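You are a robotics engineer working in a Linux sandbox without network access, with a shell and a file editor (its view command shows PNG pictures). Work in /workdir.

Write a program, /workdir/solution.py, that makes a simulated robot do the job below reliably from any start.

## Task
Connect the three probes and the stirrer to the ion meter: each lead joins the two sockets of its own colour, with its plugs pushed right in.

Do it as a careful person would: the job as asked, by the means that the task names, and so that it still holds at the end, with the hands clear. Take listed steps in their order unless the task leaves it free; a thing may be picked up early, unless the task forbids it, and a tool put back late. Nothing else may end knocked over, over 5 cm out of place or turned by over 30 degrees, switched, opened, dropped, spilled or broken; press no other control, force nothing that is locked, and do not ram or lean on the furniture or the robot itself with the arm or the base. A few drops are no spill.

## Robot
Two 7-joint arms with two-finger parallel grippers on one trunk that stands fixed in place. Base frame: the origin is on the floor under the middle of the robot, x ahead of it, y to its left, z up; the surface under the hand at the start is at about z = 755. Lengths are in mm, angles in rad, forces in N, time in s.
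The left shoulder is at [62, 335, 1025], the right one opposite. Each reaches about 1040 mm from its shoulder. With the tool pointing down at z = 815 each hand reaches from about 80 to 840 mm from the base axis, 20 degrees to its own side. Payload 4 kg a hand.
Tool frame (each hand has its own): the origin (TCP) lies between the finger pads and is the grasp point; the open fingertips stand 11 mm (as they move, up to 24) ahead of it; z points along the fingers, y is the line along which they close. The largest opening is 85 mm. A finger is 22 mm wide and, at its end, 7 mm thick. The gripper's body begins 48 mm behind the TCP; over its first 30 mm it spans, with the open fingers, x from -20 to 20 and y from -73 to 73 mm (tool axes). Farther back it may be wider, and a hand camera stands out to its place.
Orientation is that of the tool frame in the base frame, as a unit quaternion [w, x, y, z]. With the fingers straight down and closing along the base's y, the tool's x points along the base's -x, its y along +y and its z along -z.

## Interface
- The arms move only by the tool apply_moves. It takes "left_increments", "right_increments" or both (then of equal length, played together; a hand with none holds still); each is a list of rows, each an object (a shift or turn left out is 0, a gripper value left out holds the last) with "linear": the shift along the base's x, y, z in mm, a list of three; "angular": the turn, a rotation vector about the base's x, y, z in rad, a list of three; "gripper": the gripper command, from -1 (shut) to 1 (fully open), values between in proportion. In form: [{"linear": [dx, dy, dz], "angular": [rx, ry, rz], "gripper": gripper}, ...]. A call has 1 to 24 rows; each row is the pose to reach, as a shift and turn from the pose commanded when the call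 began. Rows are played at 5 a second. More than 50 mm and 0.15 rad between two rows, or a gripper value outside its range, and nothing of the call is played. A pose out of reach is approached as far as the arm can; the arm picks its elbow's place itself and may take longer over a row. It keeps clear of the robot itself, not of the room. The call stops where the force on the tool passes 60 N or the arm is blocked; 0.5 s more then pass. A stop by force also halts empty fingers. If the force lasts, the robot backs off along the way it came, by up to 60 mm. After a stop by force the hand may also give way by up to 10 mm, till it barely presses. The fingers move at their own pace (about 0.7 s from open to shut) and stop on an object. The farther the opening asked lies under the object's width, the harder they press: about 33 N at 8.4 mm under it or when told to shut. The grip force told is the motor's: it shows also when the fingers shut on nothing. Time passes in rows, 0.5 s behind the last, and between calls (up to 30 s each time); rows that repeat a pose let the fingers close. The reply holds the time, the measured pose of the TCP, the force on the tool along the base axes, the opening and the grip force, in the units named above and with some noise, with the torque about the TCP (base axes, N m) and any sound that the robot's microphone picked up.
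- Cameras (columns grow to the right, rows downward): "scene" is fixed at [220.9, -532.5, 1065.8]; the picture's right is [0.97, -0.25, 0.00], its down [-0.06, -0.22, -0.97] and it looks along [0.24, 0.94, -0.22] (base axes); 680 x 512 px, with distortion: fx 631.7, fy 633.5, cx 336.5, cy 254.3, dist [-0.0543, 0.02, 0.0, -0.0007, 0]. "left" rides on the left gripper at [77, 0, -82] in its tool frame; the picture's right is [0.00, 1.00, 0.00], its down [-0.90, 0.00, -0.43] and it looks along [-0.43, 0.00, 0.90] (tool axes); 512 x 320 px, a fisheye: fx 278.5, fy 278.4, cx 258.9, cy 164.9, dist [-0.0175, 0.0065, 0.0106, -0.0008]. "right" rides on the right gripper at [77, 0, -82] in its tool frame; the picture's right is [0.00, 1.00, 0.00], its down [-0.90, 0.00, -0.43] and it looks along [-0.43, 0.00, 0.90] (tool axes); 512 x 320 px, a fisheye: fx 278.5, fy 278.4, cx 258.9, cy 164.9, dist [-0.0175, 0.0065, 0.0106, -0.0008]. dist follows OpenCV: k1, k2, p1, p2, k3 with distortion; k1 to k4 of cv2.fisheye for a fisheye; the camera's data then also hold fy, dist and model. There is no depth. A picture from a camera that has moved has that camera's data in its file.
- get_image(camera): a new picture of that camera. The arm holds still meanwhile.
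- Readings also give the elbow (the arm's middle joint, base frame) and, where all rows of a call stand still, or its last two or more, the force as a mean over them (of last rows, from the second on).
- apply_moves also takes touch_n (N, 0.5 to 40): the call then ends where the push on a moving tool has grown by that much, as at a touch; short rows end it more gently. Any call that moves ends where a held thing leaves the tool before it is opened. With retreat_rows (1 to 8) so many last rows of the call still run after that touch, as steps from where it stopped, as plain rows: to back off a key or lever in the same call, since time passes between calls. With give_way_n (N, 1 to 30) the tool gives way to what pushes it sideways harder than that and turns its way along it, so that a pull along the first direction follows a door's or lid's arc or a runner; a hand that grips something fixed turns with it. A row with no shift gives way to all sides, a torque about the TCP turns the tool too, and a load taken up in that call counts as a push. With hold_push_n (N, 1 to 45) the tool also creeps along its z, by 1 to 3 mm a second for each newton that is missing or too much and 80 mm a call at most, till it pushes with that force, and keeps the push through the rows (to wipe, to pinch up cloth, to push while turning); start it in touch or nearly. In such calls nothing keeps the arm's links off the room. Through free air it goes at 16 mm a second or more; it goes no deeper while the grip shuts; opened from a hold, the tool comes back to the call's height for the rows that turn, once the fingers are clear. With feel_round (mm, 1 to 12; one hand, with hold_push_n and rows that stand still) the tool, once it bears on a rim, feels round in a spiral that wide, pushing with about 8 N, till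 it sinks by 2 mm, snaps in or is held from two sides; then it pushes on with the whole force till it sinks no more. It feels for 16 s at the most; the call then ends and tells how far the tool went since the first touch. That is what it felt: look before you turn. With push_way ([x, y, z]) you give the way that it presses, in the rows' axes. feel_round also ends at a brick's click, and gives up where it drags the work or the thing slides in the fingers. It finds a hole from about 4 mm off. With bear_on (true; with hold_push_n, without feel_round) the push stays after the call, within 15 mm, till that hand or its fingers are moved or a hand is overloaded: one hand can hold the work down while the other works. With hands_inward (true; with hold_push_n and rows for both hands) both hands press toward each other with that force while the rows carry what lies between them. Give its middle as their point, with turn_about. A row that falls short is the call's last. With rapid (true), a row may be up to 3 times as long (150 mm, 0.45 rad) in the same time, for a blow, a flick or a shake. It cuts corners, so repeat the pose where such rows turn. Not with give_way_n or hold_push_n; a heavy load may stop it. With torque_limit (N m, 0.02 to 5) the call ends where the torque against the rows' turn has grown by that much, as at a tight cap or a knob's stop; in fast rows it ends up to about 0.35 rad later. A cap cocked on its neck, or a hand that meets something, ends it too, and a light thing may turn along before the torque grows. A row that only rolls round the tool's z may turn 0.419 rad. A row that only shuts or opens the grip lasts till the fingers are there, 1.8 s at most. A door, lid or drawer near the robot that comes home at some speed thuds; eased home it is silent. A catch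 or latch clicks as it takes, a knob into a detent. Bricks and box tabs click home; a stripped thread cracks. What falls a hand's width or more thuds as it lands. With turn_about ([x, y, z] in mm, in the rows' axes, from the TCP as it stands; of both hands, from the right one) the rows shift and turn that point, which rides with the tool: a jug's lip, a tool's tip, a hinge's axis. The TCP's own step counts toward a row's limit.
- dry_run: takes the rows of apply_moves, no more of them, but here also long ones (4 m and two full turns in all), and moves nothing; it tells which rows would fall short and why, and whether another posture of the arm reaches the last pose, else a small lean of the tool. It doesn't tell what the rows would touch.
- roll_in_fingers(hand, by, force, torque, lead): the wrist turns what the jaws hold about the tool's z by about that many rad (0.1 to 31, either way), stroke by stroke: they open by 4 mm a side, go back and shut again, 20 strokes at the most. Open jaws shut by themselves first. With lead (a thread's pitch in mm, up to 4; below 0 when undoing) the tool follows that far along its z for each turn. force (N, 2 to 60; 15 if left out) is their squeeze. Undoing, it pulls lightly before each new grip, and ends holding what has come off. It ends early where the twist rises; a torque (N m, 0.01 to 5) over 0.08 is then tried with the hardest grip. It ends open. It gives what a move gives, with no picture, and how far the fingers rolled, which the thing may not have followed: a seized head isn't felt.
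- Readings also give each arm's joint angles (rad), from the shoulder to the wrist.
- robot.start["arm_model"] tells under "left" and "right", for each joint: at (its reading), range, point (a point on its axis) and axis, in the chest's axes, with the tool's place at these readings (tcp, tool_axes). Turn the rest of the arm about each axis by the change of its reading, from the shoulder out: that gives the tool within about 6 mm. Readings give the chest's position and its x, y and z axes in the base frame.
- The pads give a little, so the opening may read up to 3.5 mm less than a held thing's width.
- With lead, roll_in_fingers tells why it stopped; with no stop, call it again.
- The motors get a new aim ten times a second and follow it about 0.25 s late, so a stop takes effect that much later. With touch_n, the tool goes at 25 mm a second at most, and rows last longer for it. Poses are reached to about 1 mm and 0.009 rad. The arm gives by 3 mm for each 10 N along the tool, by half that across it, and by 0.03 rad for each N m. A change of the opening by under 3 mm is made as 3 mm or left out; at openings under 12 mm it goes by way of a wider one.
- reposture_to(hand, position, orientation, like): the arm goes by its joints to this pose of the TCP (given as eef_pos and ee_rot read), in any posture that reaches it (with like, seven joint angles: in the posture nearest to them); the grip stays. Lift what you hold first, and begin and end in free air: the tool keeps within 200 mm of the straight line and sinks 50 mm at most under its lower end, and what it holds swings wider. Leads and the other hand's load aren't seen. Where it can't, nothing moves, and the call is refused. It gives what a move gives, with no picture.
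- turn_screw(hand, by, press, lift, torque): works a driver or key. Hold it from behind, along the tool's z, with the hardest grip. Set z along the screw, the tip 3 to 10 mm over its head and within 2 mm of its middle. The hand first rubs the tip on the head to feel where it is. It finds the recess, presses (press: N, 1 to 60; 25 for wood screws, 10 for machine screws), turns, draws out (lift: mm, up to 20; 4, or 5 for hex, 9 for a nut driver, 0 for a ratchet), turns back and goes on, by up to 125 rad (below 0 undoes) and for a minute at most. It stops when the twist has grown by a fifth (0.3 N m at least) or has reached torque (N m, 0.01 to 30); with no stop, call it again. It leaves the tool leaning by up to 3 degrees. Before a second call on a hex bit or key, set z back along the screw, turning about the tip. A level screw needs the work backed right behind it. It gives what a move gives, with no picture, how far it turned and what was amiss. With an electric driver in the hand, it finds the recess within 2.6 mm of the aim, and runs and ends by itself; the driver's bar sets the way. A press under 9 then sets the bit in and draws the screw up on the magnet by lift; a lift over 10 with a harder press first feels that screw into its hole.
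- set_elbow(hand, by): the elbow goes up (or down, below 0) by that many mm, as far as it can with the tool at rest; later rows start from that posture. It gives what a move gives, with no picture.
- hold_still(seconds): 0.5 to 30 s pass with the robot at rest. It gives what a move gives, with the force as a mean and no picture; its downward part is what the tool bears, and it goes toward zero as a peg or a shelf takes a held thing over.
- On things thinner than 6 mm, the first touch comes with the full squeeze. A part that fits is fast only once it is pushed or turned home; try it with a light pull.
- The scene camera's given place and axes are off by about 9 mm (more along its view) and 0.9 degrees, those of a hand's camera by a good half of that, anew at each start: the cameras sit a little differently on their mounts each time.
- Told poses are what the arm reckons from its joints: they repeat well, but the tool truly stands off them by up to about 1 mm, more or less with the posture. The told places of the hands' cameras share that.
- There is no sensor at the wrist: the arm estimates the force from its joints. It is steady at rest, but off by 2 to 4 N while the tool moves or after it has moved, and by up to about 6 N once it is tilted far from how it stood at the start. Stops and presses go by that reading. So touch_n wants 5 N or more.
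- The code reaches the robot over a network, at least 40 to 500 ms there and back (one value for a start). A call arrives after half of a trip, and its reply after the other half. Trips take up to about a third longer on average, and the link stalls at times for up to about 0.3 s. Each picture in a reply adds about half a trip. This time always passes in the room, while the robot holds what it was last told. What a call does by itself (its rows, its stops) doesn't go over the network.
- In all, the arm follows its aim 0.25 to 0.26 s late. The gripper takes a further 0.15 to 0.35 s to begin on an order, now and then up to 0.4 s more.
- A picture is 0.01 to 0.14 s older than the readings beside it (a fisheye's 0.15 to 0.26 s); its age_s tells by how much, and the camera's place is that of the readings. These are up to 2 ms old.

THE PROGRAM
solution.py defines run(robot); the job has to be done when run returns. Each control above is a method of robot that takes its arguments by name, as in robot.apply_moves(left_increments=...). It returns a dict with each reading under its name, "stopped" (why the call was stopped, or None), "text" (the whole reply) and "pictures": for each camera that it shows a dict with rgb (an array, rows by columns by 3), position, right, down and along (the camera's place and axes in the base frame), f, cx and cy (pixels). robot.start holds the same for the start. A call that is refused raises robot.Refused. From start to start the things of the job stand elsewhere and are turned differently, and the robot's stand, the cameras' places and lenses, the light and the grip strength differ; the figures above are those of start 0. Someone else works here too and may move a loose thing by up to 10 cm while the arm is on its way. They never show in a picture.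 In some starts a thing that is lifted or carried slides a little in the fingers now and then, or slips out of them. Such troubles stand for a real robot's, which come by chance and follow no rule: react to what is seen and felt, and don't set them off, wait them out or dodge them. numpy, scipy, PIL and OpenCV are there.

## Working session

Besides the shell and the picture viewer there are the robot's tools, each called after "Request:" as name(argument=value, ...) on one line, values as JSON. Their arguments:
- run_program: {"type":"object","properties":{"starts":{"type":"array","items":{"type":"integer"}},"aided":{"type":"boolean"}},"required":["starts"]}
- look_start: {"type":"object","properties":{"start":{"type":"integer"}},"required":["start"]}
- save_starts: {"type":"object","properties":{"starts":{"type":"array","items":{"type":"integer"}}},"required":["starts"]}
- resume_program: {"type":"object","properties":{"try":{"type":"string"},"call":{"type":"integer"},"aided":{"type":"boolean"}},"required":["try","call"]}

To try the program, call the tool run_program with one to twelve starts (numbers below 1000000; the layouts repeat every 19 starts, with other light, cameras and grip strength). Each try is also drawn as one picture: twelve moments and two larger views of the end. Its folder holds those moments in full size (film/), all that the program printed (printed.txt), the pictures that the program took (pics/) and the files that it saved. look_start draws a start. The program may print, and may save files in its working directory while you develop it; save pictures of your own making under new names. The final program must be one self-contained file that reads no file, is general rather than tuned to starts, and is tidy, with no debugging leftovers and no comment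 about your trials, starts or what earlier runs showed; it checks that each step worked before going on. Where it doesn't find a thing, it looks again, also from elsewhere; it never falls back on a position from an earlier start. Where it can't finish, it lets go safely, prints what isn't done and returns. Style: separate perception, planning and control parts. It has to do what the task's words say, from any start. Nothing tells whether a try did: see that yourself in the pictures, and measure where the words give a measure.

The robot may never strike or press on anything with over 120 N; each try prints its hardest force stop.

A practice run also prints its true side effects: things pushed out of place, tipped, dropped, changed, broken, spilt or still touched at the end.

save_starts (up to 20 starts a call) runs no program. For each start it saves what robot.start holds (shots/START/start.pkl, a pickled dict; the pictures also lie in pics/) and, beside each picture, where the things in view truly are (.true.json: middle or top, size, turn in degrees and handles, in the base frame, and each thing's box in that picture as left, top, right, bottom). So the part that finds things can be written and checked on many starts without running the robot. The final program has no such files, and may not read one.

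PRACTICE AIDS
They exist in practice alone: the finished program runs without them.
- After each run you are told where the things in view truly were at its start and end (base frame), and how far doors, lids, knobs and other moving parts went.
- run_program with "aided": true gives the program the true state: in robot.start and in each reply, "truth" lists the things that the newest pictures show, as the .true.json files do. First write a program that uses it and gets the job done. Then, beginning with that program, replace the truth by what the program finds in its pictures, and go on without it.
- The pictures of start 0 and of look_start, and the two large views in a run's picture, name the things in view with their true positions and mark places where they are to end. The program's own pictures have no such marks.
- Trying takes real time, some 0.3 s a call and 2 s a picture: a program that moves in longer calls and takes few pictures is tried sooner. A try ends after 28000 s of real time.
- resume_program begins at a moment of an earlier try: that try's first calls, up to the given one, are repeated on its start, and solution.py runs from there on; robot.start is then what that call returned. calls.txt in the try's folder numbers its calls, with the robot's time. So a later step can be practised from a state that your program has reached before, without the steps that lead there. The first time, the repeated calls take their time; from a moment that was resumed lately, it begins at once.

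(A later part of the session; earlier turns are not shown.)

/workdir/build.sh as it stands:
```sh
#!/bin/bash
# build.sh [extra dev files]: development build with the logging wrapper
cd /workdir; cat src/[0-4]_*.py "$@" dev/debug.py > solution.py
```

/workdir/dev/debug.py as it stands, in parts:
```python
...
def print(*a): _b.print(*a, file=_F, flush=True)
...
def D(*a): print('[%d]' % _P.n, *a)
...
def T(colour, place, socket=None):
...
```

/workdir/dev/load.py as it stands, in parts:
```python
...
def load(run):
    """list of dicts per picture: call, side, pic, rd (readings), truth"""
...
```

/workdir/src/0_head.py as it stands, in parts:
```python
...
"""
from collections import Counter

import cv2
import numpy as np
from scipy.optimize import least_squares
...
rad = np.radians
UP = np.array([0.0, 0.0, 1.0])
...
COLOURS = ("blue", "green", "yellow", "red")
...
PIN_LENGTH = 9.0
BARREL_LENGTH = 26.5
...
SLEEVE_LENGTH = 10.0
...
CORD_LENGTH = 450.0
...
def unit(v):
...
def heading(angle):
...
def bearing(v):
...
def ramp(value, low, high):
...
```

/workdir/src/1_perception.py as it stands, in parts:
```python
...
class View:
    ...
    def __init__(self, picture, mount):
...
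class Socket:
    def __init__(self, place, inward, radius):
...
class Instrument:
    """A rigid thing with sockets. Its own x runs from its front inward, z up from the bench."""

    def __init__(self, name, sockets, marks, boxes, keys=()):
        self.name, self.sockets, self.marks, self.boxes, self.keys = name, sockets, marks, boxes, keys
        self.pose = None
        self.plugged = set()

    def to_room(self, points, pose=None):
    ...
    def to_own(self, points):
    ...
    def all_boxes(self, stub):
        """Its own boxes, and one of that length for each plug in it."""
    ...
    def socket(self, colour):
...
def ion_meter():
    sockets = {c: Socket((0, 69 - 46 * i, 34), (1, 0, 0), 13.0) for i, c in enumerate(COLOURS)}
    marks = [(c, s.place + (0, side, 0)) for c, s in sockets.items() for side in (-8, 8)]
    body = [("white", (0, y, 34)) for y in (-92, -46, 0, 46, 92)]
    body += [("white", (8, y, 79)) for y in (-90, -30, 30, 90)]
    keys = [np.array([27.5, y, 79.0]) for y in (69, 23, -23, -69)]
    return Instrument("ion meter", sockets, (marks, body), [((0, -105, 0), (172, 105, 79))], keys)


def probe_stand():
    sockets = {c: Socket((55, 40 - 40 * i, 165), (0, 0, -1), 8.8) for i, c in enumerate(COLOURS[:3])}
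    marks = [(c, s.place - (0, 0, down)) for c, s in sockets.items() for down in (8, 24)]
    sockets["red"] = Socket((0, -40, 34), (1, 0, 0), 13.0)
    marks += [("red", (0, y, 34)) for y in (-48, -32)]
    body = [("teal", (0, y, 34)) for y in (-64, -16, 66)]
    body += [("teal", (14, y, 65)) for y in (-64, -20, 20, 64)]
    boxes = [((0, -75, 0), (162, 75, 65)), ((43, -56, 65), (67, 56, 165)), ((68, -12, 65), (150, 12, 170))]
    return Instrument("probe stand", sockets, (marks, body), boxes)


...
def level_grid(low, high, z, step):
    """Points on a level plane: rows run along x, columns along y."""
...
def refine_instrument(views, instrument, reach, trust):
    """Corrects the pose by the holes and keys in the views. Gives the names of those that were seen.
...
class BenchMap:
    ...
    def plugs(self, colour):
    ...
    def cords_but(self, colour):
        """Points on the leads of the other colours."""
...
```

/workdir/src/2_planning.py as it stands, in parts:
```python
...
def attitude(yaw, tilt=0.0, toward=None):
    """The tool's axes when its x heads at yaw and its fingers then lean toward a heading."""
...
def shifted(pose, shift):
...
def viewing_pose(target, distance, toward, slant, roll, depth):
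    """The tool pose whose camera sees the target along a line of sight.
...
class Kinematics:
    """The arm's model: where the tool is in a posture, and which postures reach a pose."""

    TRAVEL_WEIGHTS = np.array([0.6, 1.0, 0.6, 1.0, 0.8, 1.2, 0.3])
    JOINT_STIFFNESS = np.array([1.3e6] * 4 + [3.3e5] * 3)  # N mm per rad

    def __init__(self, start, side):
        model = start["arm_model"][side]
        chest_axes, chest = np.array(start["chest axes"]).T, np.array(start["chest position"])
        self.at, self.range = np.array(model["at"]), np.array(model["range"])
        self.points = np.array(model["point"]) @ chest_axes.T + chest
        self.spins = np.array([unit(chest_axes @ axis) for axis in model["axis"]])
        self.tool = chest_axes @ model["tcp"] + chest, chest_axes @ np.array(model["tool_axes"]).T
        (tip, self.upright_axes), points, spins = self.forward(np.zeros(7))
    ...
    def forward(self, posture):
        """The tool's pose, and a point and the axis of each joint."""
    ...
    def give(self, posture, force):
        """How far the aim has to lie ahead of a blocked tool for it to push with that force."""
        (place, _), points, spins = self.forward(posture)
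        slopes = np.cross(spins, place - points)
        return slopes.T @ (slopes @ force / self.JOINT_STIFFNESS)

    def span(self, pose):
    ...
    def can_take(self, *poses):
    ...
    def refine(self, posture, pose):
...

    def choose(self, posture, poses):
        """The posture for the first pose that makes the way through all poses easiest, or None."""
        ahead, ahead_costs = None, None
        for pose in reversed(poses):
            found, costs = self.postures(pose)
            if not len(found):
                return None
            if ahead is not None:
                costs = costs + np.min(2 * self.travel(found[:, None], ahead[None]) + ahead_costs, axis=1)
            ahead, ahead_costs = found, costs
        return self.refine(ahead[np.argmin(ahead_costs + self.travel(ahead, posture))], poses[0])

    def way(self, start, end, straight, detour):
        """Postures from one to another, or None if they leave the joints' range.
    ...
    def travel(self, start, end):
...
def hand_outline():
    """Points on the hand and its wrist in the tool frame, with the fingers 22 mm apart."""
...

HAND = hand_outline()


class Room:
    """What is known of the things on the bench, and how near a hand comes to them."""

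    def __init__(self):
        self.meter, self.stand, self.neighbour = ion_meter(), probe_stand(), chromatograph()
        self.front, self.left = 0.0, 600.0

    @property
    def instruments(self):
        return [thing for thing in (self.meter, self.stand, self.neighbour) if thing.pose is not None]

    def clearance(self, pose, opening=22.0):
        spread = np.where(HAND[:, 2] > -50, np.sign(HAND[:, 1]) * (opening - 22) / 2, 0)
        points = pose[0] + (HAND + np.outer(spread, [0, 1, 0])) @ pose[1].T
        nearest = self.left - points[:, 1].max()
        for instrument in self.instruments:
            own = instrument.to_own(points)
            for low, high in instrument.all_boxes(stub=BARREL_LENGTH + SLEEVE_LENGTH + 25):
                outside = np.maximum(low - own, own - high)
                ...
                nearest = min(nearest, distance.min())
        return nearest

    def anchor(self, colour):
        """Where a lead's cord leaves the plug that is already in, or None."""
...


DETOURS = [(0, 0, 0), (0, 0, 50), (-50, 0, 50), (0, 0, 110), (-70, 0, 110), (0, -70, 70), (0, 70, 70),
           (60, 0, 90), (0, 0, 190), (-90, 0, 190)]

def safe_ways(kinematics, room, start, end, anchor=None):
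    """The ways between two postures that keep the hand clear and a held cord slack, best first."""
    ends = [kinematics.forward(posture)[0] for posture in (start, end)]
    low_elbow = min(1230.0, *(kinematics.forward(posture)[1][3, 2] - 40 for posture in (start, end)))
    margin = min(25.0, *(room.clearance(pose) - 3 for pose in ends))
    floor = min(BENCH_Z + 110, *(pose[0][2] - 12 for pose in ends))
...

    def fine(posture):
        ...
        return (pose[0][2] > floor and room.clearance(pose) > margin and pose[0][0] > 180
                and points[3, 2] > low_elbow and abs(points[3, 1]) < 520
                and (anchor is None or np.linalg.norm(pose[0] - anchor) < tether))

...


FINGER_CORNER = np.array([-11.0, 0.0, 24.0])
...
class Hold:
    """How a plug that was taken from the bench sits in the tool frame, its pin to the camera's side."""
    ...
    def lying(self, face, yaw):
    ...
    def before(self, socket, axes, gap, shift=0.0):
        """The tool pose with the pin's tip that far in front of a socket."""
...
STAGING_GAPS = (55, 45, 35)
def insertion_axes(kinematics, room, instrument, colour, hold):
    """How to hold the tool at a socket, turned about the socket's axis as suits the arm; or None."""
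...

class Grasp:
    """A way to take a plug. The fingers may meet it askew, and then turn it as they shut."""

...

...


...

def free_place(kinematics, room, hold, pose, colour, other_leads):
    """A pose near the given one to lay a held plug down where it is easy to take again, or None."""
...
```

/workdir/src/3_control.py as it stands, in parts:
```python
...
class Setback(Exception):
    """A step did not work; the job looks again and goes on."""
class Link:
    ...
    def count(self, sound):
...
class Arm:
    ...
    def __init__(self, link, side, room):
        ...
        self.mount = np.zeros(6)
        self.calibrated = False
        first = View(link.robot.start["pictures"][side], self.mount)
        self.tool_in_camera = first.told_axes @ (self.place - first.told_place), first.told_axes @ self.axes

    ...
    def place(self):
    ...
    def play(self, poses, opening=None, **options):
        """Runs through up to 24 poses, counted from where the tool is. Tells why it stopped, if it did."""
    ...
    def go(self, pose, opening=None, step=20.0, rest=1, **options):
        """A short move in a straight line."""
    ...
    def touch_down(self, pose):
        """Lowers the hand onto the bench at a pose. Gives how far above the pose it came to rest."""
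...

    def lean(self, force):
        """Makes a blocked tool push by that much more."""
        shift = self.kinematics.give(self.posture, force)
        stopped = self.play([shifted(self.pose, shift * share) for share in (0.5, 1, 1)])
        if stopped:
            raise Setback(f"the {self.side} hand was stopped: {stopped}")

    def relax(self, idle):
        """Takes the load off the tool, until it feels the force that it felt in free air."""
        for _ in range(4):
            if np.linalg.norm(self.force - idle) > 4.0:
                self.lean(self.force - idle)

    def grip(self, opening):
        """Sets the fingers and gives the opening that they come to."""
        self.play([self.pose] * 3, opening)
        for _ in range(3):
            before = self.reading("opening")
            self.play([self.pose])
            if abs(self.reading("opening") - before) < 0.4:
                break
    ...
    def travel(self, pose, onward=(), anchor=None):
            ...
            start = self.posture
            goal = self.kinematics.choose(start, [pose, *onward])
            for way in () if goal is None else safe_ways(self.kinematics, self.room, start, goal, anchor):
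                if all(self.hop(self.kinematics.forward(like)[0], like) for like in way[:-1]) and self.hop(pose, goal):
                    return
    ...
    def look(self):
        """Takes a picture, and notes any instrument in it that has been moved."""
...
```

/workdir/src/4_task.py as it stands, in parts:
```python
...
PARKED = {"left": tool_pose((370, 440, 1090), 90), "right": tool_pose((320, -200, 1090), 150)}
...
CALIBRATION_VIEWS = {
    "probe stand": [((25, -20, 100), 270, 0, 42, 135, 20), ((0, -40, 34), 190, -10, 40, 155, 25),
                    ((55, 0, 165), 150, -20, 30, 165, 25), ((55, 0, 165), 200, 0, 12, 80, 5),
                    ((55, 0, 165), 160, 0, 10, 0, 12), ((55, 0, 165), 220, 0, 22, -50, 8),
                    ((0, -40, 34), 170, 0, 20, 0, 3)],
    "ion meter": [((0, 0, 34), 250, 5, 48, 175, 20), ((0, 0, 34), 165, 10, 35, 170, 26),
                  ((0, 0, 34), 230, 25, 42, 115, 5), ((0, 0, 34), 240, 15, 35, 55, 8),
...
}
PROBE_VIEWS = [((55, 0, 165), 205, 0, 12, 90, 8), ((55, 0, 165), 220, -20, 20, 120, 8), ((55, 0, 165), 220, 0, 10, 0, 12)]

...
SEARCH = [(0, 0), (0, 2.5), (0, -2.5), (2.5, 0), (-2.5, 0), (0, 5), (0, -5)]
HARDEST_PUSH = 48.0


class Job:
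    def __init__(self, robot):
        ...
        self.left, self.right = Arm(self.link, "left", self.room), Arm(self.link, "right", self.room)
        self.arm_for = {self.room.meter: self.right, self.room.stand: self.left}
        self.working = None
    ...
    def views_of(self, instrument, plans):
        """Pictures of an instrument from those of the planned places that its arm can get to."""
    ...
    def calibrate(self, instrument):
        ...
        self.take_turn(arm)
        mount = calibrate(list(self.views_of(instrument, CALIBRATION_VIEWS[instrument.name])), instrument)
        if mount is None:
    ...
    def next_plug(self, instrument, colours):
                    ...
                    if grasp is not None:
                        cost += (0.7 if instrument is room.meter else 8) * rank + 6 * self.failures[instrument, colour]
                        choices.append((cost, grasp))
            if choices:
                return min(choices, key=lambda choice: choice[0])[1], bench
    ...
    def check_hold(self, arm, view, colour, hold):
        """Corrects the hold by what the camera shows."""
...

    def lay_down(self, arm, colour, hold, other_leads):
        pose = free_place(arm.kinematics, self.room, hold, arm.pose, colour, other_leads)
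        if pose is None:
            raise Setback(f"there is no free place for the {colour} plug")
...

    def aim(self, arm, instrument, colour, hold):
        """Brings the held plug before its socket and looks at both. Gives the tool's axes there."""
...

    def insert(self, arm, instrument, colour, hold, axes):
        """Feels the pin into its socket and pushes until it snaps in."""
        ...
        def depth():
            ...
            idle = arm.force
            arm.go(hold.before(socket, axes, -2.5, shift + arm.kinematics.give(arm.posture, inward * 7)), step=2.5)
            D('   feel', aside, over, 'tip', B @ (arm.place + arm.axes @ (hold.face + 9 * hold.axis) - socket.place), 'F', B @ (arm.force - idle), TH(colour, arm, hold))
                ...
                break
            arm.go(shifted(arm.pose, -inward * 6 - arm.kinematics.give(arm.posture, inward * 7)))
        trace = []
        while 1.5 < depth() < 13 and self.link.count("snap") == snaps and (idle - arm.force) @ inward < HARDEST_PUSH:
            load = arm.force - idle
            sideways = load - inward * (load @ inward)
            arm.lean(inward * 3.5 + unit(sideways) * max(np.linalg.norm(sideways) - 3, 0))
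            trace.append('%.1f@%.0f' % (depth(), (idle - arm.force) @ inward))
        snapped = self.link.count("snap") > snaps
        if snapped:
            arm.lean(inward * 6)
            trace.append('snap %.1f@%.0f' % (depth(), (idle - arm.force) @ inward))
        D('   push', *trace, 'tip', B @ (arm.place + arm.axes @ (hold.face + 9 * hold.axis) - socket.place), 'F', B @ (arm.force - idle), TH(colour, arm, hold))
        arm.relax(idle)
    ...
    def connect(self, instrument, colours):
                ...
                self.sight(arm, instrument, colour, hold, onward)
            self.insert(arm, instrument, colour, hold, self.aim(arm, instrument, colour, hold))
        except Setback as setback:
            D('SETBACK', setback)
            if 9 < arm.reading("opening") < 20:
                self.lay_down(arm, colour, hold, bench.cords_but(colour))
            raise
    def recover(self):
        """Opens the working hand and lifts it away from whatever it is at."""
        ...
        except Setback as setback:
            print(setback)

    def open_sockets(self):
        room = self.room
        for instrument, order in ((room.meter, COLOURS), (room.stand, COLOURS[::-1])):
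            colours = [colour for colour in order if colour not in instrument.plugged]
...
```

View /workdir/runs/016_start17/film.png

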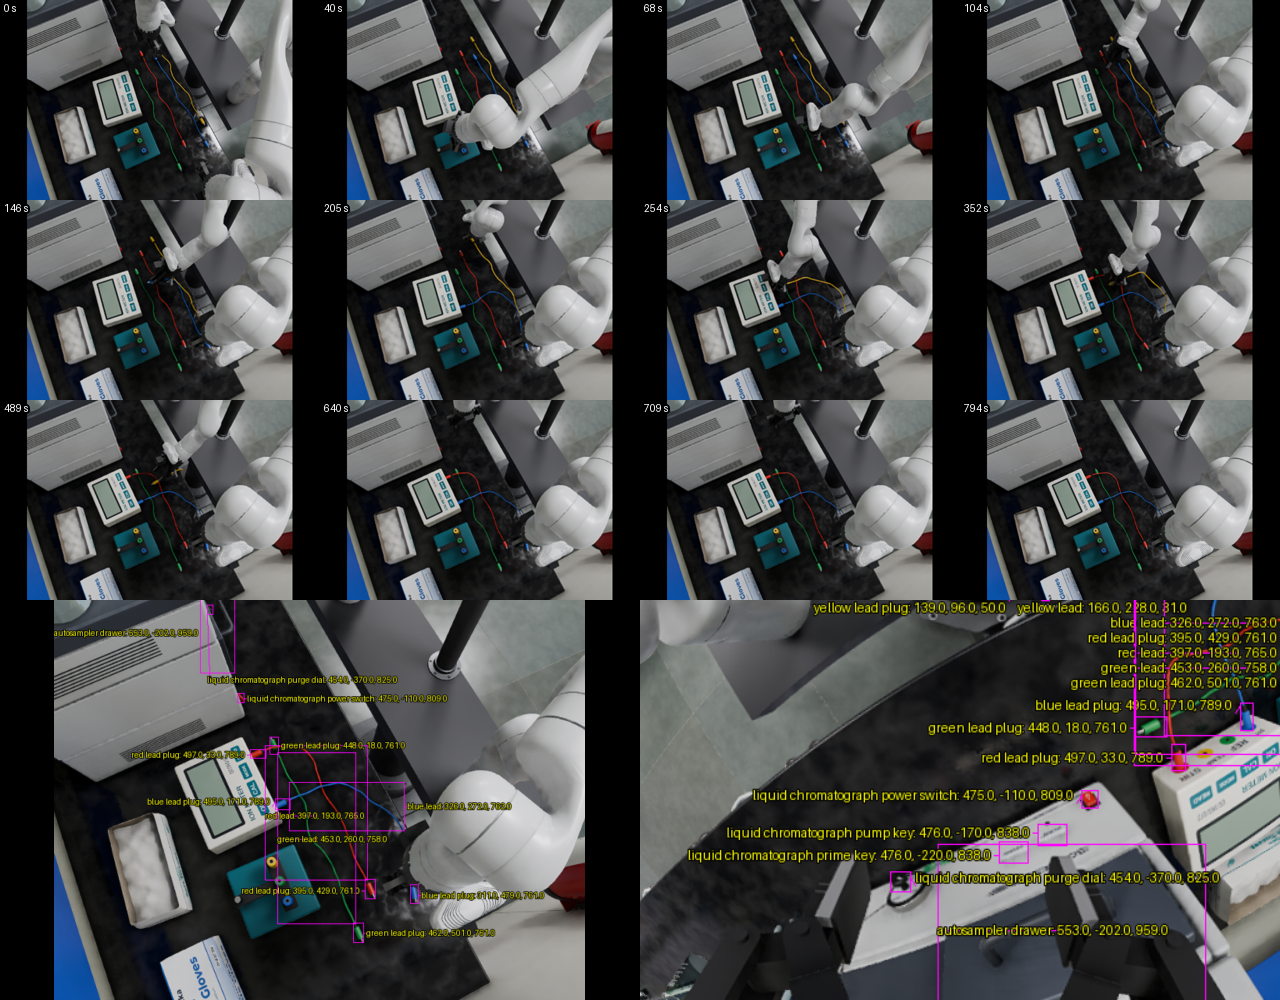

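```bash
cd /workdir
cat > dev/t12.py <<'E'
exec(open('/workdir/dev/load.py').read())
np.set_printoptions(precision=2)
data=[]
for run in ['016_start0','016_start3','016_start10','016_start17']:
    log=pickle.load(open(f'/workdir/runs/{run}/log.pkl','rb')); K=Kinematics(log[0][2],'right')
    seq=[]
    for n in range(1,len(log)):
        name,kw,rep=log[n]; rows=kw.get('right_increments')
        lean=rows and len(rows)==3 and 'gripper' not in rows[0] and 'touch_n' not in kw and 0.5<np.linalg.norm(rows[1]['linear'])<4 and np.allclose(np.array(rows[0]['linear'])*2,rows[1]['linear'])
        if lean: seq.append(n)
        elif seq:
            r0=log[seq[0]-1][2]; cmd=np.zeros(3); best=None
            for m in seq:
                cmd=cmd+log[m][1]['right_increments'][1]['linear']; r=log[m][2]
                dp=np.array(r['right_eef_pos'])-r0['right_eef_pos']
                if np.linalg.norm(dp)>2.7: break
                best=(cmd-dp,np.array(r0['right_mean force'] if 0 else r0['right_contact_force'])-r['right_contact_force'],np.array(r['right_joint angles']))
            if best and np.linalg.norm(best[1])>5:
                (p,ax),pts,sp=K.forward(best[2]); data.append((best[0],best[1],np.cross(sp,p-pts),ax))
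            seq=[]
print(len(data))
def C(x,J,ax): return J.T@np.diag([x[0]]*4+[x[1]]*3)@J*1e-6+x[2]*np.eye(3)
for free in ([1,1,0],[1,1,1]):
    f=lambda x:np.concatenate([np.linalg.solve(C(x*free,J,ax),d)-F for d,F,J,ax in data])
    s=least_squares(f,[0.7,3,0.05]); print(s.x*free,np.std(s.fun),np.mean(s.fun.reshape(-1,3),0))
print('now',np.std(f(np.array([1/1.3,1/.33,0]))),np.mean(f(np.array([1/1.3,1/.33,0])).reshape(-1,3),0))
for d,F,J,ax in data[:6]: print(d,F,np.linalg.solve(C(s.x,J,ax),d))
# start 14
log=pickle.load(open('/workdir/runs/016_start14/log.pkl','rb')); K=Kinematics(log[0][2],'left'); q=np.array(log[0][2]['left_joint angles']); print(q,log[0][2]['left_eef_pos'],log[0][2]['left_elbow'],[ (n,r.get('refused')) for n,k,r in log])
pose=(np.array([420,330,1080.]),attitude(rad(140),rad(25),0)); g=K.choose(q,[pose]); print(g)
room=Room()
for d in DETOURS[:4]:
  for st in (True,False):
    w=K.way(q,g,st,d)
    if w is None: print(d,st,None); continue
    v=np.array([(p[0][2],room.clearance(p),p[0][0],pts[3,2],abs(pts[3,1])) for a,b in zip(w,w[1:]) for t in (0.2,0.4,0.6,0.8,0.99) for p,pts,_ in [K.forward(a+(b-a)*t)]]); print(d,st,len(w),v.min(0),v[:,4].max())
for s in range(19):
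    st=pickle.load(open(f'/workdir/shots/{s}/start.pkl','rb')); print(s,np.array(st['left_joint angles']).round(1),np.array(st['left_eef_pos']).round(),np.array(st['left_elbow']).round(),np.array(st['right_joint angles']).round(1),np.array(st['right_eef_pos']).round())
E
python3 dev/t12.py
```

```text
61
[1.29 4.28 0.  ] 1.413938735582702 [ 0.02 -0.05 -0.21]
[1.11 0.64 0.23] 1.229281115348693 [ 0.03 -0.18  0.31]
now 2.4834899243598607 [ 2.82 -0.71  0.72]
[ 6.32 -4.23  2.2 ] [ 4.8 -5.4  1.3] [ 5.54 -2.7   1.25]
[ 6.23 -4.1   2.84] [ 4.6 -2.   2.2] [ 5.67 -2.93  1.99]
[ 5.76 -3.85  2.37] [ 6.4 -1.6  3.6] [ 5.79 -2.63  1.53]
[ 4.93 -3.67  2.4 ] [ 6.1 -3.2  0.1] [ 4.72 -2.98  2.05]
[ 4.82 -3.57  2.59] [ 6.5 -3.7  1.4] [ 4.48 -3.03  2.39]
[ 4.74 -2.9   2.7 ] [4.2 0.  2.8] [ 4.81 -2.12  2.12]
[ 2.07 -0.73  1.25  1.62  0.7   1.75  2.37] [418.3, 347.4, 1092.9] [200.0, 566.2, 1344.2] [('start', None), ('reposture_to', None), ('reposture_to', None), ('apply_moves', None), ('get_image', None), ('reposture_to', None), ('reposture_to', None)]
[-0.27 -0.18 -0.21  2.   -0.08  0.89 -2.36]
(0, 0, 0) True 6 [1080.07  164.76  415.54 1349.18  315.79] 571.1088748440549
(0, 0, 0) False 6 [1080.53  160.59  362.12 1349.32  315.7 ] 575.748617401351
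(0, 0, 50) True 6 [1080.45  164.78  415.37 1350.64  315.77] 568.124012101872
(0, 0, 50) False 6 [1080.9   160.53  361.95 1351.19  315.7 ] 570.568895702889
(-50, 0, 50) True 6 [1080.46  164.82  367.72 1349.41  315.66] 575.6468885512886
(-50, 0, 50) False 6 [1080.94  160.01  313.69 1349.68  315.6 ] 578.1263511576119
(0, 0, 110) True 6 [1080.9   164.8   414.99 1352.65  315.77] 565.5238268305509
(0, 0, 110) False 6 [1081.35  160.49  361.85 1353.82  315.72] 566.2908344965456
0 [ 0.3  0.2  0.8  1.4 -0.2  1.5 -2.7] [ 449.  438. 1112.] [ 163.  306. 1432.] [ 0.9  0.4  0.1  1.2 -0.   1.6  2.3] [ 376.   16. 1108.]
1 [ 0.4  0.3  1.   1.4 -0.3  1.6 -2.6] [ 458.  440. 1109.] [ 187.  280. 1423.] [ 0.7  0.3 -0.1  1.5  0.   1.3  2.3] [ 375.  -32. 1030.]
2 [ 0.1  0.4  0.6  1.3 -0.2  1.5 -2.7] [ 499.  458. 1082.] [ 218.  320. 1415.] [ 0.4  0.4 -0.4  1.4  0.1  1.4  2.4] [ 455.  -69. 1039.]
3 [ 1.9 -0.5  1.3  1.5  0.5  1.7  2.6] [ 406.  361. 1127.] [ 139.  523. 1391.] [ 0.8  0.4  0.   1.2 -0.   1.6  2.3] [ 376.    4. 1117.]
4 [-0.2  0.3  0.6  1.4 -0.2  1.5 -2.4] [ 434.  557. 1096.] [ 191.  358. 1424.] [ 0.9  0.4  0.1  1.3 -0.   1.5  2.3] [ 376.   20. 1084.]
5 [ 0.4  0.5  1.1  1.4 -0.4  1.5 -2.5] [ 502.  438. 1067.] [ 245.  257. 1396.] [ 0.7  0.3 -0.   1.5  0.   1.3  2.4] [ 376.  -18. 1037.]
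6 [ 0.2  0.2  0.7  1.4 -0.1  1.6 -2.6] [ 411.  474. 1133.] [ 135.  322. 1439.] [ 0.9  0.4  0.1  1.2 -0.   1.6  2.3] [ 376.   17. 1119.]
7 [ 0.2  0.2  0.7  1.6 -0.1  1.4 -2.7] [ 433.  448. 1060.] [ 155.  316. 1435.] [ 0.7  0.3 -0.1  1.5  0.   1.3  2.4] [ 375.  -32. 1042.]
8 [ 0.5  0.2  1.1  1.4 -0.2  1.6 -2.5] [ 421.  464. 1130.] [ 161.  287. 1431.] [ 0.8  0.4  0.   1.3 -0.   1.5  2.3] [ 376.    6. 1088.]
9 [ 0.5  0.4  1.1  1.5 -0.3  1.5 -2.6] [ 469.  416. 1085.] [ 197.  260. 1417.] [ 0.7  0.3 -0.1  1.5  0.   1.4  2.4] [ 375.  -27. 1051.]
10 [-0.4  0.3 -0.7  1.4  0.2  1.5  2.9] [ 457.  294. 1099.] [ 156.  383. 1431.] [ 0.4  0.4 -0.2  1.3  0.1  1.4  2.5] [ 454.  -70. 1063.]
11 [ 0.4  0.2  1.   1.4 -0.2  1.6 -2.5] [ 408.  475. 1136.] [ 146.  303. 1436.] [ 0.8  0.4  0.   1.2 -0.   1.6  2.3] [ 376.   18. 1101.]
12 [ 0.3  0.3  0.7  1.6 -0.2  1.3 -2.8] [ 477.  407. 1038.] [ 192.  298. 1423.] [ 0.8  0.3 -0.   1.4  0.   1.4  2.3] [ 376.  -11. 1057.]
13 [ 0.5  0.4  0.9  1.5 -0.3  1.4 -2.7] [ 507.  369. 1030.] [ 224.  248. 1404.] [ 0.8  0.3  0.   1.3 -0.   1.5  2.3] [ 376.   -4. 1075.]
14 [ 2.1 -0.7  1.3  1.6  0.7  1.7  2.4] [ 418.  347. 1093.] [ 200.  566. 1344.] [ 0.3  0.4 -0.4  1.2  0.1  1.6  2.5] [ 451.  -88. 1114.]
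15 [ 2.1 -0.5  1.2  1.6  0.5  1.7  2.4] [ 373.  270. 1128.] [ 158.  496. 1399.] [ 0.3  0.4 -0.4  1.2  0.1  1.6  2.5] [ 451.  -90. 1122.]
16 [ 0.1  0.2  0.5  1.4 -0.1  1.5 -2.8] [ 457.  429. 1107.] [ 160.  326. 1433.] [ 0.6  0.3 -0.2  1.4  0.1  1.4  2.3] [ 375.  -38. 1071.]
17 [-0.1  0.3  0.7  1.3 -0.2  1.5 -2.4] [ 436.  557. 1100.] [ 202.  347. 1420.] [0.9 0.5 0.  1.4 0.  1.3 2.3] [ 374.   45. 1006.]
18 [ 0.2  0.4  0.8  1.3 -0.3  1.5 -2.5] [ 507.  479. 1071.] [ 246.  305. 1402.] [ 0.8  0.3  0.   1.3 -0.   1.6  2.4] [ 374.  -36. 1125.]
```

```bash
cd /workdir && python3 - <<'E'
def edit(p,pairs):
    s=open(p).read()
    for a,b in pairs:
        assert s.count(a)==1,(p,s.count(a),a); s=s.replace(a,b)
    open(p,'w').write(s)
edit('src/1_perception.py',[
('''    def __init__(self, name, sockets, marks, boxes, keys=()):
        self.name, self.sockets, self.marks, self.boxes, self.keys = name, sockets, marks, boxes, keys
''','''    def __init__(self, name, sockets, marks, boxes, keys=(), bare_spots=()):
        self.name, self.sockets, self.marks, self.boxes = name, sockets, marks, boxes
        self.keys, self.bare_spots = keys, bare_spots
'''),
('''    return Instrument("ion meter", sockets, (marks, body), [((0, -105, 0), (172, 105, 79))], keys)''',
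'''    bare_spots = [(160, y, 79) for y in (69, 46, 23, 0, -23, -46, -69)]
    return Instrument("ion meter", sockets, (marks, body), [((0, -105, 0), (172, 105, 79))], keys, bare_spots)'''),
('''    return Instrument("probe stand", sockets, (marks, body), boxes)''',
'''    bare_spots = [(x, -56, 65) for x in (105, 125, 142)]
    return Instrument("probe stand", sockets, (marks, body), boxes, bare_spots=bare_spots)'''),
])
edit('src/2_planning.py',[
("""    JOINT_STIFFNESS = np.array([1.3e6] * 4 + [3.3e5] * 3)  # N mm per rad
""","""    JOINT_GIVE = np.array([1.1e-6] * 4 + [0.65e-6] * 3)  # rad per N mm
    TOOL_GIVE = 0.23  # mm per N
"""),
("""        return slopes.T @ (slopes @ force / self.JOINT_STIFFNESS)
""","""        return slopes.T @ (slopes @ force * self.JOINT_GIVE) + force * self.TOOL_GIVE

    def body(self, posture):
        \"\"\"Balls (x, y, z, radius) that fill the arm and its hand.\"\"\"
        pose, points, _ = self.forward(posture)
        links = np.vstack([np.linspace(points[1], points[3], 8), np.linspace(points[3], points[5], 8)])
        return np.vstack([np.c_[links, np.full(len(links), 52.0)], hand_balls(pose)])
"""),
('''    def choose(self, posture, poses):
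        """The posture for the first pose that makes the way through all poses easiest, or None."""''',
'''    def choose(self, posture, poses, other_arm):
        """The posture for the first pose that makes the way through all poses easiest, or None."""'''),
('''        return self.refine(ahead[np.argmin(ahead_costs + self.travel(ahead, posture))], poses[0])
''','''        crowding = np.array([max(110 - gap_between(self.body(goal), other_arm), 0) / 15 for goal in ahead])
        return self.refine(ahead[np.argmin(ahead_costs + crowding + self.travel(ahead, posture))], poses[0])
'''),
('''HAND = hand_outline()
''','''HAND = hand_outline()
HAND_BALLS = np.array([(0, 0, 5, 24), (0, 32, -62, 38), (0, -32, -62, 38), (72, 0, -100, 34), (60, 0, -155, 46),
                       *((0, 0, z, 48) for z in range(-110, -351, -40))], float)


def hand_balls(pose):
    return np.c_[pose[0] + HAND_BALLS[:, :3] @ pose[1].T, HAND_BALLS[:, 3]]


def gap_between(balls, others):
    distances = np.linalg.norm(balls[:, None, :3] - others[None, :, :3], axis=2)
    return float(np.min(distances - balls[:, None, 3] - others[None, :, 3]))
'''),
('''def safe_ways(kinematics, room, start, end, anchor=None):''','''def safe_ways(kinematics, room, start, end, other_arm, anchor=None):'''),
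('''    low_elbow = min(1230.0, *(kinematics.forward(posture)[1][3, 2] - 40 for posture in (start, end)))
''','''    elbows = np.array([kinematics.forward(posture)[1][3] for posture in (start, end)])
    low_elbow, wide_elbow = min(1230.0, elbows[:, 2].min() - 40), max(520.0, np.abs(elbows[:, 1]).max() + 20)
    apart = min(50.0, *(gap_between(kinematics.body(posture), other_arm) - 8 for posture in (start, end)))
'''),
('''abs(points[3, 1]) < 520
''','''abs(points[3, 1]) < wide_elbow
                and gap_between(kinematics.body(posture), other_arm) > apart
'''),
('''class Grasp:''','''def brace_pose(kinematics, room, instrument, colour, posture, other_arm):
    """Where the shut fingers of the free hand can bear on an instrument's top, or None."""
    choices = []
    for spot in instrument.bare_spots:
        contact = instrument.to_room(spot)
        for tilt in (20, 30, 40, 50, 58):
            for swing in range(-75, 76, 15):
                axes = attitude(bearing(contact - kinematics.shoulder) + rad(swing), rad(tilt))
                pose = contact - axes @ FINGER_CORNER, axes
                span = np.linalg.norm(kinematics.span(pose))
                if 280 < span < 712:
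                    cost = abs(spot[1] - instrument.sockets[colour].place[1]) / 25 + tilt / 30 + max(span - 670, 0) / 20
                    choices.append((cost + max(90 - gap_between(hand_balls(pose), other_arm), 0) / 10, cost, pose))
    best, lowest = None, np.inf
    for least, cost, pose in sorted(choices, key=lambda choice: choice[0]):
        if least < lowest and room.clearance(shifted(pose, UP * 15), opening=0) > 13:
            goal = kinematics.choose(posture, [pose, shifted(pose, UP * 40)], other_arm)
            gap = -np.inf if goal is None else gap_between(kinematics.body(goal), other_arm)
            cost += max(90 - gap, 0) / 10
            if gap > 25 and cost < lowest:
                best, lowest = pose, cost
    return best


class Grasp:'''),
])
edit('src/4_task.py',[
('''                    ((0, -40, 34), 170, 0, 20, 0, 3)],''','''                    ((0, -40, 34), 170, 0, 20, 0, 3), ((25, -20, 100), 270, -20, 35, 110, 10)],'''),
])
E
cat > dev/t11.py <<'E'
exec(open('/workdir/dev/load.py').read())
exec(open('/workdir/src/4_task.py').read().split('class Job')[0])
st=pickle.load(open('/workdir/shots/0/start.pkl','rb'))
KR,KL=Kinematics(st,'right'),Kinematics(st,'left')
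room=Room(); far=np.array([[0,0,-5000,1.]])
qL=KL.choose(np.array(st['left_joint angles']),[PARKED['left']],far); qR=KR.choose(np.array(st['right_joint angles']),[PARKED['right']],far)
LAY=[((628.7,160.6,-12.4),(586,388,7),(569,-41)),((499,124,-7),(511,345,-2),(476,-86)),((692,89,-5),(690,281,32),(620,-135)),((529,44,14),(497,283,14),(473,-140)),((587,98,-23),(580,310,0),(530,-83)),((500,170,10),(480,400,-10),(470,-35))]
for mp,sp,nb in LAY:
    room.meter.pose=np.r_[mp[:2],rad(mp[2])]; room.stand.pose=np.r_[sp[:2],rad(sp[2])]; room.neighbour.pose=np.r_[nb,0.]; room.left=nb[1]+755
    print(mp,sp); t=time.time()
    for K,q,K2,q2,ins,order in((KR,qR,KL,qL,room.meter,COLOURS),(KL,qL,KR,qR,room.stand,['red'])):
        print('  calib',[int(K.can_take(p) and room.clearance(p)>25) for tg,d,tw,*a in CALIBRATION_VIEWS[ins.name] for p in [viewing_pose(ins.to_room(tg),d,ins.pose[2]+rad(tw),*rad(a))]])
        for c in order:
            ax=insertion_axes(K,room,ins,c,Hold()); s=ins.socket(c)
            g=K.choose(q,[Hold().before(s,ax,35),Hold().before(s,ax,0)],K2.body(q2)); g2=K.refine(g,Hold().before(s,ax,-9))
            other=np.vstack([K.body(g),K.body(g2)])
            b=brace_pose(K2,room,ins,c,q2,other)
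            if b is None: print('  ',c,None); continue
            gb=K2.choose(q2,[shifted(b,UP*40),b],other); w=next(safe_ways(K2,room,q2,gb,K.body(g)),None)
            print('  ',c,'spot',ins.to_own(b[0]+b[1]@FINGER_CORNER),'tilt',round(np.degrees(np.arccos(-b[1][2,2]))),'toward',round(np.degrees(bearing(b[1][:,2]))),'span',round(np.linalg.norm(K2.span(b))),'gap',round(gap_between(K2.body(gb),other)),'parkgap',round(gap_between(K2.body(q2),other)),'way',w and len(w))
    print('  t',round(time.time()-t,1))
E
python3 dev/t11.py
```

```text
(628.7, 160.6, -12.4) (586, 388, 7)
  calib [1, 0, 1, 1, 1, 0]
   blue spot [160.  69.  79.] tilt 20 toward -40 span 676 gap 63 parkgap 168 way 4
   green spot [160.  69.  79.] tilt 58 toward -70 span 659 gap 68 parkgap 155 way 4
   yellow spot [160.  69.  79.] tilt 50 toward -70 span 664 gap 90 parkgap 171 way 4
   red spot [160.  -0.  79.] tilt 58 toward -76 span 660 gap 82 parkgap 215 way 4
  calib [1, 1, 1, 1, 1, 1, 1, 1]
   red spot [105. -56.  65.] tilt 58 toward 77 span 702 gap 16 parkgap 386 way None
  t 1.0
(499, 124, -7) (511, 345, -2)
  calib [1, 0, 1, 1, 1, 1]
   blue spot [160.  69.  79.] tilt 40 toward -90 span 611 gap 54 parkgap 141 way 4
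   green spot [160.  23.  79.] tilt 50 toward -94 span 619 gap 67 parkgap 172 way 3
   yellow spot [160. -23.  79.] tilt 58 toward -98 span 632 gap 75 parkgap 197 way 4
   red spot [160. -69.  79.] tilt 58 toward -102 span 645 gap 80 parkgap 227 way 4
  calib [1, 1, 1, 1, 1, 1, 0, 1]
   red spot [142. -56.  65.] tilt 58 toward 91 span 685 gap 72 parkgap 379 way None
  t 0.7
(692, 89, -5) (690, 281, 32)
  calib [1, 0, 1, 1, 1, 1]
   blue spot [160.  69.  79.] tilt 30 toward -28 span 676 gap 49 parkgap 246 way 4
   green spot [160.  23.  79.] tilt 50 toward -61 span 675 gap 35 parkgap 233 way 5
   yellow spot [160.  46.  79.] tilt 50 toward -60 span 671 gap 70 parkgap 277 way 4
   red spot [160.  23.  79.] tilt 50 toward -61 span 675 gap 88 parkgap 321 way 4
  calib [1, 0, 1, 0, 1, 1, 1, 1]
   red None
  t 0.5
(529, 44, 14) (497, 283, 14)
  calib [1, 0, 0, 0, 1, 1]
   blue spot [160.  69.  79.] tilt 50 toward -92 span 619 gap 89 parkgap 262 way 4
   green spot [160.  23.  79.] tilt 50 toward -95 span 641 gap 93 parkgap 303 way 4
   yellow spot [160. -23.  79.] tilt 40 toward -98 span 666 gap 89 parkgap 346 way 4
   red spot [160. -69.  79.] tilt 58 toward -86 span 623 gap 87 parkgap 389 way 4
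  calib [1, 1, 1, 1, 1, 1, 1, 1]
   red spot [142. -56.  65.] tilt 58 toward 90 span 669 gap 50 parkgap 280 way None
  t 0.7
(587, 98, -23) (580, 310, 0)
  calib [1, 0, 1, 1, 1, 1]
   blue spot [160.  69.  79.] tilt 30 toward -63 span 645 gap 46 parkgap 137 way 4
   green spot [160.  23.  79.] tilt 40 toward -82 span 661 gap 39 parkgap 152 way 4
   yellow spot [160.  69.  79.] tilt 50 toward -78 span 651 gap 87 parkgap 192 way 4
   red spot [160.  23.  79.] tilt 40 toward -82 span 661 gap 88 parkgap 233 way 4
  calib [1, 1, 1, 1, 1, 1, 1, 1]
   red spot [142. -56.  65.] tilt 58 toward 71 span 658 gap 44 parkgap 348 way None
  t 1.3
(500, 170, 10) (480, 400, -10)
  calib [1, 0, 0, 1, 1, 1]
   blue spot [160.  69.  79.] tilt 20 toward -81 span 585 gap 63 parkgap 147 way 3
   green spot [160.  23.  79.] tilt 40 toward -85 span 589 gap 72 parkgap 180 way 3
   yellow spot [160. -23.  79.] tilt 50 toward -89 span 607 gap 82 parkgap 217 way 3
   red spot [160. -69.  79.] tilt 50 toward -93 span 626 gap 86 parkgap 255 way 3
  calib [1, 1, 1, 1, 1, 1, 0, 1]
   red spot [142. -56.  65.] tilt 50 toward 80 span 649 gap 86 parkgap 459 way None
  t 0.7
```

```bash
cd /workdir && cat > dev/ed.py <<'E'
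def edit(p,pairs):
    s=open(p).read()
    for a,b in pairs:
        if isinstance(a,tuple):
            assert s.count(a[0])==1,(p,s.count(a[0]),a[0]); i=s.index(a[0]); j=s.index(a[1],i+1) if a[1] else len(s); s=s[:i]+b+s[j:]
        else:
            assert s.count(a)==1,(p,s.count(a),a); s=s.replace(a,b)
    open(p,'w').write(s)
E
python3 - <<'E'
exec(open('dev/ed.py').read())
edit('src/2_planning.py',[
("    def choose(self, posture, poses, other_arm):\n","    def choose(self, posture, poses, room, other_arm):\n"),
("max(110 - gap_between(self.body(goal), other_arm), 0) / 15","max(110 - room.elbow_room(self.body(goal), other_arm), 0) / 15"),
(("    def clearance(self, pose, opening=22.0):","    def anchor("),'''    def distances(self, points):
        """How far each point is from the instruments and from the wall on the left."""
        nearest = self.left - points[:, 1]
        for instrument in self.instruments:
            own = instrument.to_own(points)
            for low, high in instrument.all_boxes(stub=BARREL_LENGTH + SLEEVE_LENGTH + 15):
                outside = np.maximum(low - own, own - high)
                distance = np.linalg.norm(np.maximum(outside, 0), axis=1) + np.minimum(outside.max(axis=1), 0)
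                nearest = np.minimum(nearest, distance)
        return nearest

    def clearance(self, pose, opening=22.0):
        spread = np.where(HAND[:, 2] > -50, np.sign(HAND[:, 1]) * (opening - 22) / 2, 0)
        return self.distances(pose[0] + (HAND + np.outer(spread, [0, 1, 0])) @ pose[1].T).min()

    def elbow_room(self, body, other_arm):
        """How far an arm keeps from the other arm, and its links from the things on the bench."""
        links = body[:-len(HAND_BALLS)]
        return min(gap_between(body, other_arm), np.min(self.distances(links[:, :3]) - links[:, 3]) + 20)

'''),
("gap_between(kinematics.body(posture), other_arm) - 8","room.elbow_room(kinematics.body(posture), other_arm) - 8"),
("and gap_between(kinematics.body(posture), other_arm) > apart","and room.elbow_room(kinematics.body(posture), other_arm) > apart"),
("[pose, shifted(pose, UP * 40)], other_arm)","[pose, shifted(pose, UP * 40)], room, other_arm)"),
("else gap_between(kinematics.body(goal), other_arm)","else room.elbow_room(kinematics.body(goal), other_arm)"),
("if gap > 25 and cost < lowest","if gap > 35 and cost < lowest"),
(("def free_place(",None),'''def free_place(kinematics, room, hold, plug, other_leads):
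    """A pose to lay a held plug down near where it lay, so that it is easy to take again; or None."""
    anchor = room.anchor(plug.colour)
    shifts = level_grid((-180, -180), (181, 181), 0, 15.0).reshape(-1, 3)
    places = [(np.linalg.norm(shift) + 0.5 * max(shift @ heading(plug.yaw), 0) + 70 * abs(swing),
               plug.face + shift, plug.yaw + swing) for shift in shifts for swing in rad([0, 30, -30, 60, -60, 90, -90])]
    best, lowest = None, np.inf
    for cost, face, yaw in sorted(places, key=lambda place: place[0]):
        if cost > lowest:
            break
        tail = face - heading(yaw) * (BARREL_LENGTH + SLEEVE_LENGTH)
        if min(face[0], face[0] - 140 * np.cos(yaw)) < room.front + 20:
            continue
        if anchor is not None and np.linalg.norm(tail - anchor) > CORD_LENGTH - 40:
            continue
        if len(other_leads):
            cost += 8 * max(25 - np.linalg.norm(other_leads - (face + tail) / 2, axis=1).min(), 0)
        poses = [hold.lying(face, yaw)] + [Hold().lying(face + UP * up, yaw) for up in (0, 50)]
        if cost < lowest and all(275 < np.linalg.norm(kinematics.span(pose)) < 700 for pose in poses) and all(
                room.clearance(pose) > 25 for pose in poses):
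            best, lowest = poses[0], cost
    return best


'''),
])
edit('src/3_control.py',[
("        self.calibrated = False\n","        self.calibrated = False\n        self.other = None\n"),
('''    @property
    def force(self):''','''    @property
    def body(self):
        return self.kinematics.body(self.posture)

    @property
    def force(self):'''),
(("    def lean(self, force):","    def grip("),'''    def lean(self, force):
        """Makes a blocked tool push by that much more."""
        shift = self.kinematics.give(self.posture, force)
        stopped = self.play([shifted(self.pose, shift * share) for share in (0.5, 1, 1)])
        if stopped:
            raise Setback(f"the {self.side} hand was stopped: {stopped}")

    def push(self, way, more, idle):
        """Pushes harder along a way, and yields to what has built up across it."""
        load = self.force - idle
        across = load - way * (load @ way)
        self.lean(way * more + unit(across) * 0.7 * max(np.linalg.norm(across) - 2, 0))

    def relax(self, idle):
        """Takes the load off the tool, until it feels the force that it felt in free air."""
        for _ in range(5):
            if np.linalg.norm(self.force - idle) > 4.0:
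                self.lean(0.9 * (self.force - idle))

'''),
("self.kinematics.choose(start, [pose, *onward])","self.kinematics.choose(start, [pose, *onward], self.room, self.other.body)"),
("            for way in () if goal is None else safe_ways(self.kinematics, self.room, start, goal, anchor):\n",
 "            if goal is None:\n                break\n            for way in safe_ways(self.kinematics, self.room, start, goal, self.other.body, anchor):\n"),
])
edit('src/4_task.py',[
(('''    "ion meter": [((0, 0, 34), 250''',"PROBE_VIEWS"),'''    "ion meter": [((0, 0, 34), 250, 5, 48, 175, 20), ((0, 0, 34), 230, 25, 42, 115, 5),
                  ((0, 0, 34), 230, -15, 42, 115, 5), ((0, 0, 34), 240, 15, 35, 55, 8),
                  ((0, 0, 34), 160, 0, 21, 0, 4), ((0, 0, 34), 220, 0, 25, -50, 8),
                  ((0, 0, 34), 230, -10, 40, 0, 0), ((0, 0, 34), 230, -25, 38, -90, 5)],
}
'''),
("HARDEST_PUSH = 48.0\n","HARDEST_PUSH = 48.0\nBRACE_FORCE = 38.0\n"),
("        self.arm_for =","        self.left.other, self.right.other = self.right, self.left\n        self.arm_for ="),
("calibrate(list(self.views_of(instrument, CALIBRATION_VIEWS[instrument.name])), instrument)","calibrate(list(islice(self.views_of(instrument, CALIBRATION_VIEWS[instrument.name]), 6)), instrument)"),
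("""                        cost += (0.7 if instrument is room.meter else 8) * rank + 6 * self.failures[instrument, colour]
                        choices.append((cost, grasp))
""","""                        if instrument is room.meter:
                            cost -= 12 * ramp(-np.linalg.norm(room.meter.to_own(plugs[0].place)[:2]), -260, -130)
                        else:
                            cost += 8 * rank
                        choices.append((cost + 6 * self.failures[instrument, colour], grasp))
"""),
(("    def lay_down(","        if pose is None"),'''    def lay_down(self, arm, plug, hold, other_leads):
        pose, colour = free_place(arm.kinematics, self.room, hold, plug, other_leads), plug.colour
'''),
(("    def aim(","    def insert("),'''    def stage(self, arm, instrument, colour, hold):
        """Brings the held plug before its socket. Gives the tool's axes there."""
        axes = insertion_axes(arm.kinematics, self.room, instrument, colour, hold)
        if axes is None:
            raise Setback(f"the {colour} socket of the {instrument.name} is out of reach")
        stages = [hold.before(instrument.socket(colour), axes, gap) for gap in (*STAGING_GAPS, 0)]
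        stages = [pose for pose in stages if arm.kinematics.can_take(pose)]
        arm.travel(stages[0], onward=stages[-1:], anchor=self.room.anchor(colour))
        return axes

    @contextmanager
    def braced(self, arm, instrument, colour, seated):
        """Has the other hand hold the instrument down while the arm pushes a plug in from the side."""
        helper, pose = arm.other, None
        busy = np.vstack([arm.body, arm.kinematics.body(arm.kinematics.refine(arm.posture, seated))])
        if instrument is self.room.meter:
            pose = brace_pose(helper.kinematics, self.room, instrument, colour, helper.posture, busy)
        if pose is None:
            yield
            return
        idle = None
        try:
            helper.travel(shifted(pose, UP * 40), onward=[pose])
            helper.play([helper.pose] * 3, opening=0)
            idle = helper.force
            height = helper.touch_down(pose)
            if abs(height) > 6:
                raise Setback(f"the top of the {instrument.name} is not where it was")
            start = helper.place
            for _ in range(5):
                missing = BRACE_FORCE - (helper.force - idle) @ UP
                if missing > 4:
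                    helper.push(-UP, min(missing, 16), idle)
            D('   brace', instrument.to_own(pose[0] + pose[1] @ FINGER_CORNER), 'height %.1f' % height, 'F', helper.force - idle, 'moved', helper.place - start, 'gap %.0f' % gap_between(helper.body, busy))
            yield
        finally:
            if idle is not None:
                D('   unbrace F', helper.force - idle, 'moved', helper.place - start)
                helper.relax(idle)
                helper.go(shifted(pose, UP * 40))
            helper.travel(PARKED[helper.side])

    def aim(self, arm, instrument, colour, hold):
        """Looks at the held plug and at its socket together."""
        socket = instrument.socket(colour)
        arm.play([arm.pose])
        view = arm.look()
        self.check_hold(arm, view, colour, hold)
        if not hold.fit:
            raise Setback(f"the {colour} plug has slid in the fingers")
        seen = refine_instrument([view], instrument, 6, 1.0 if socket.upright else 2.0)
        D('   aim', sorted(map(str, seen)), 'moved', instrument.socket(colour).place - socket.place)
        if colour not in seen:
            raise Setback(f"the {colour} socket of the {instrument.name} is not where it was")

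'''),
("inward * 7)), step=2.5)","inward * 6)), step=2.5)"),
("-inward * 6 - arm.kinematics.give(arm.posture, inward * 7)","-inward * 6 - arm.kinematics.give(arm.posture, inward * 6)"),
("""            load = arm.force - idle
            sideways = load - inward * (load @ inward)
            arm.lean(inward * 3.5 + unit(sideways) * max(np.linalg.norm(sideways) - 3, 0))
""","""            arm.push(inward, 4.0, idle)
"""),
("""            arm.lean(inward * 6)
            trace.append('snap %.1f@%.0f' % (depth(), (idle - arm.force) @ inward))
""","""            arm.push(inward, 4.0, idle)
            trace.append('snap %.1f@%.0f' % (depth(), (idle - arm.force) @ inward))
            while instrument is self.room.stand and colour == 'red' and depth() < 12.5 and (idle - arm.force) @ inward < 36: arm.push(inward, 4.0, idle); trace.append('%.1f@%.0f' % (depth(), (idle - arm.force) @ inward))  # D(
"""),
("""            self.insert(arm, instrument, colour, hold, self.aim(arm, instrument, colour, hold))
""","""            axes = self.stage(arm, instrument, colour, hold)
            with self.braced(arm, instrument, colour, hold.before(instrument.socket(colour), axes, -PIN_LENGTH)):
                self.aim(arm, instrument, colour, hold)
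                self.insert(arm, instrument, colour, hold, axes)
"""),
("self.lay_down(arm, colour, hold, bench.cords_but(colour))","self.lay_down(arm, grasp.plug, hold, bench.cords_but(colour))"),
("""                print(setback)
                self.recover()
""","""                print(setback)
                self.recover()
                if 'anew' not in str(setback): self.failures['all'] += 1  # D(
                if self.failures['all'] >= 3: break  # D(
"""),
])
edit('src/0_head.py',[("from collections import Counter\n","from collections import Counter\nfrom contextlib import contextmanager\nfrom itertools import islice\n")])
edit('dev/t11.py',[("[PARKED['left']],far)","[PARKED['left']],room,far)"),("[PARKED['right']],far)","[PARKED['right']],room,far)"),("ax,0)],K2.body(q2))","ax,0)],room,K2.body(q2))"),("b],other)","b],room,other)")])
E
python3 dev/t11.py | grep -E "calib|None|^\(" ; ./build.sh
```

```text
(628.7, 160.6, -12.4) (586, 388, 7)
  calib [1, 1, 1, 1, 1, 0, 1, 0]
  calib [1, 1, 1, 1, 1, 1, 1, 1]
   red None
(499, 124, -7) (511, 345, -2)
  calib [1, 1, 1, 1, 1, 1, 1, 0]
  calib [1, 1, 1, 1, 1, 1, 0, 1]
   red spot [142. -56.  65.] tilt 40 toward 76 span 684 gap 45 parkgap 379 way None
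(692, 89, -5) (690, 281, 32)
  calib [1, 1, 1, 1, 1, 1, 1, 0]
  calib [1, 0, 1, 0, 1, 1, 1, 1]
   red None
(529, 44, 14) (497, 283, 14)
  calib [1, 0, 1, 0, 1, 1, 1, 1]
  calib [1, 1, 1, 1, 1, 1, 1, 1]
   red spot [125. -56.  65.] tilt 58 toward 91 span 655 gap 38 parkgap 280 way None
(587, 98, -23) (580, 310, 0)
  calib [1, 1, 1, 1, 1, 1, 1, 0]
  calib [1, 1, 1, 1, 1, 1, 1, 1]
   red None
(500, 170, 10) (480, 400, -10)
  calib [1, 0, 1, 1, 1, 1, 1, 1]
  calib [1, 1, 1, 1, 1, 1, 0, 1]
   red spot [142. -56.  65.] tilt 50 toward 65 span 615 gap 68 parkgap 459 way None
```

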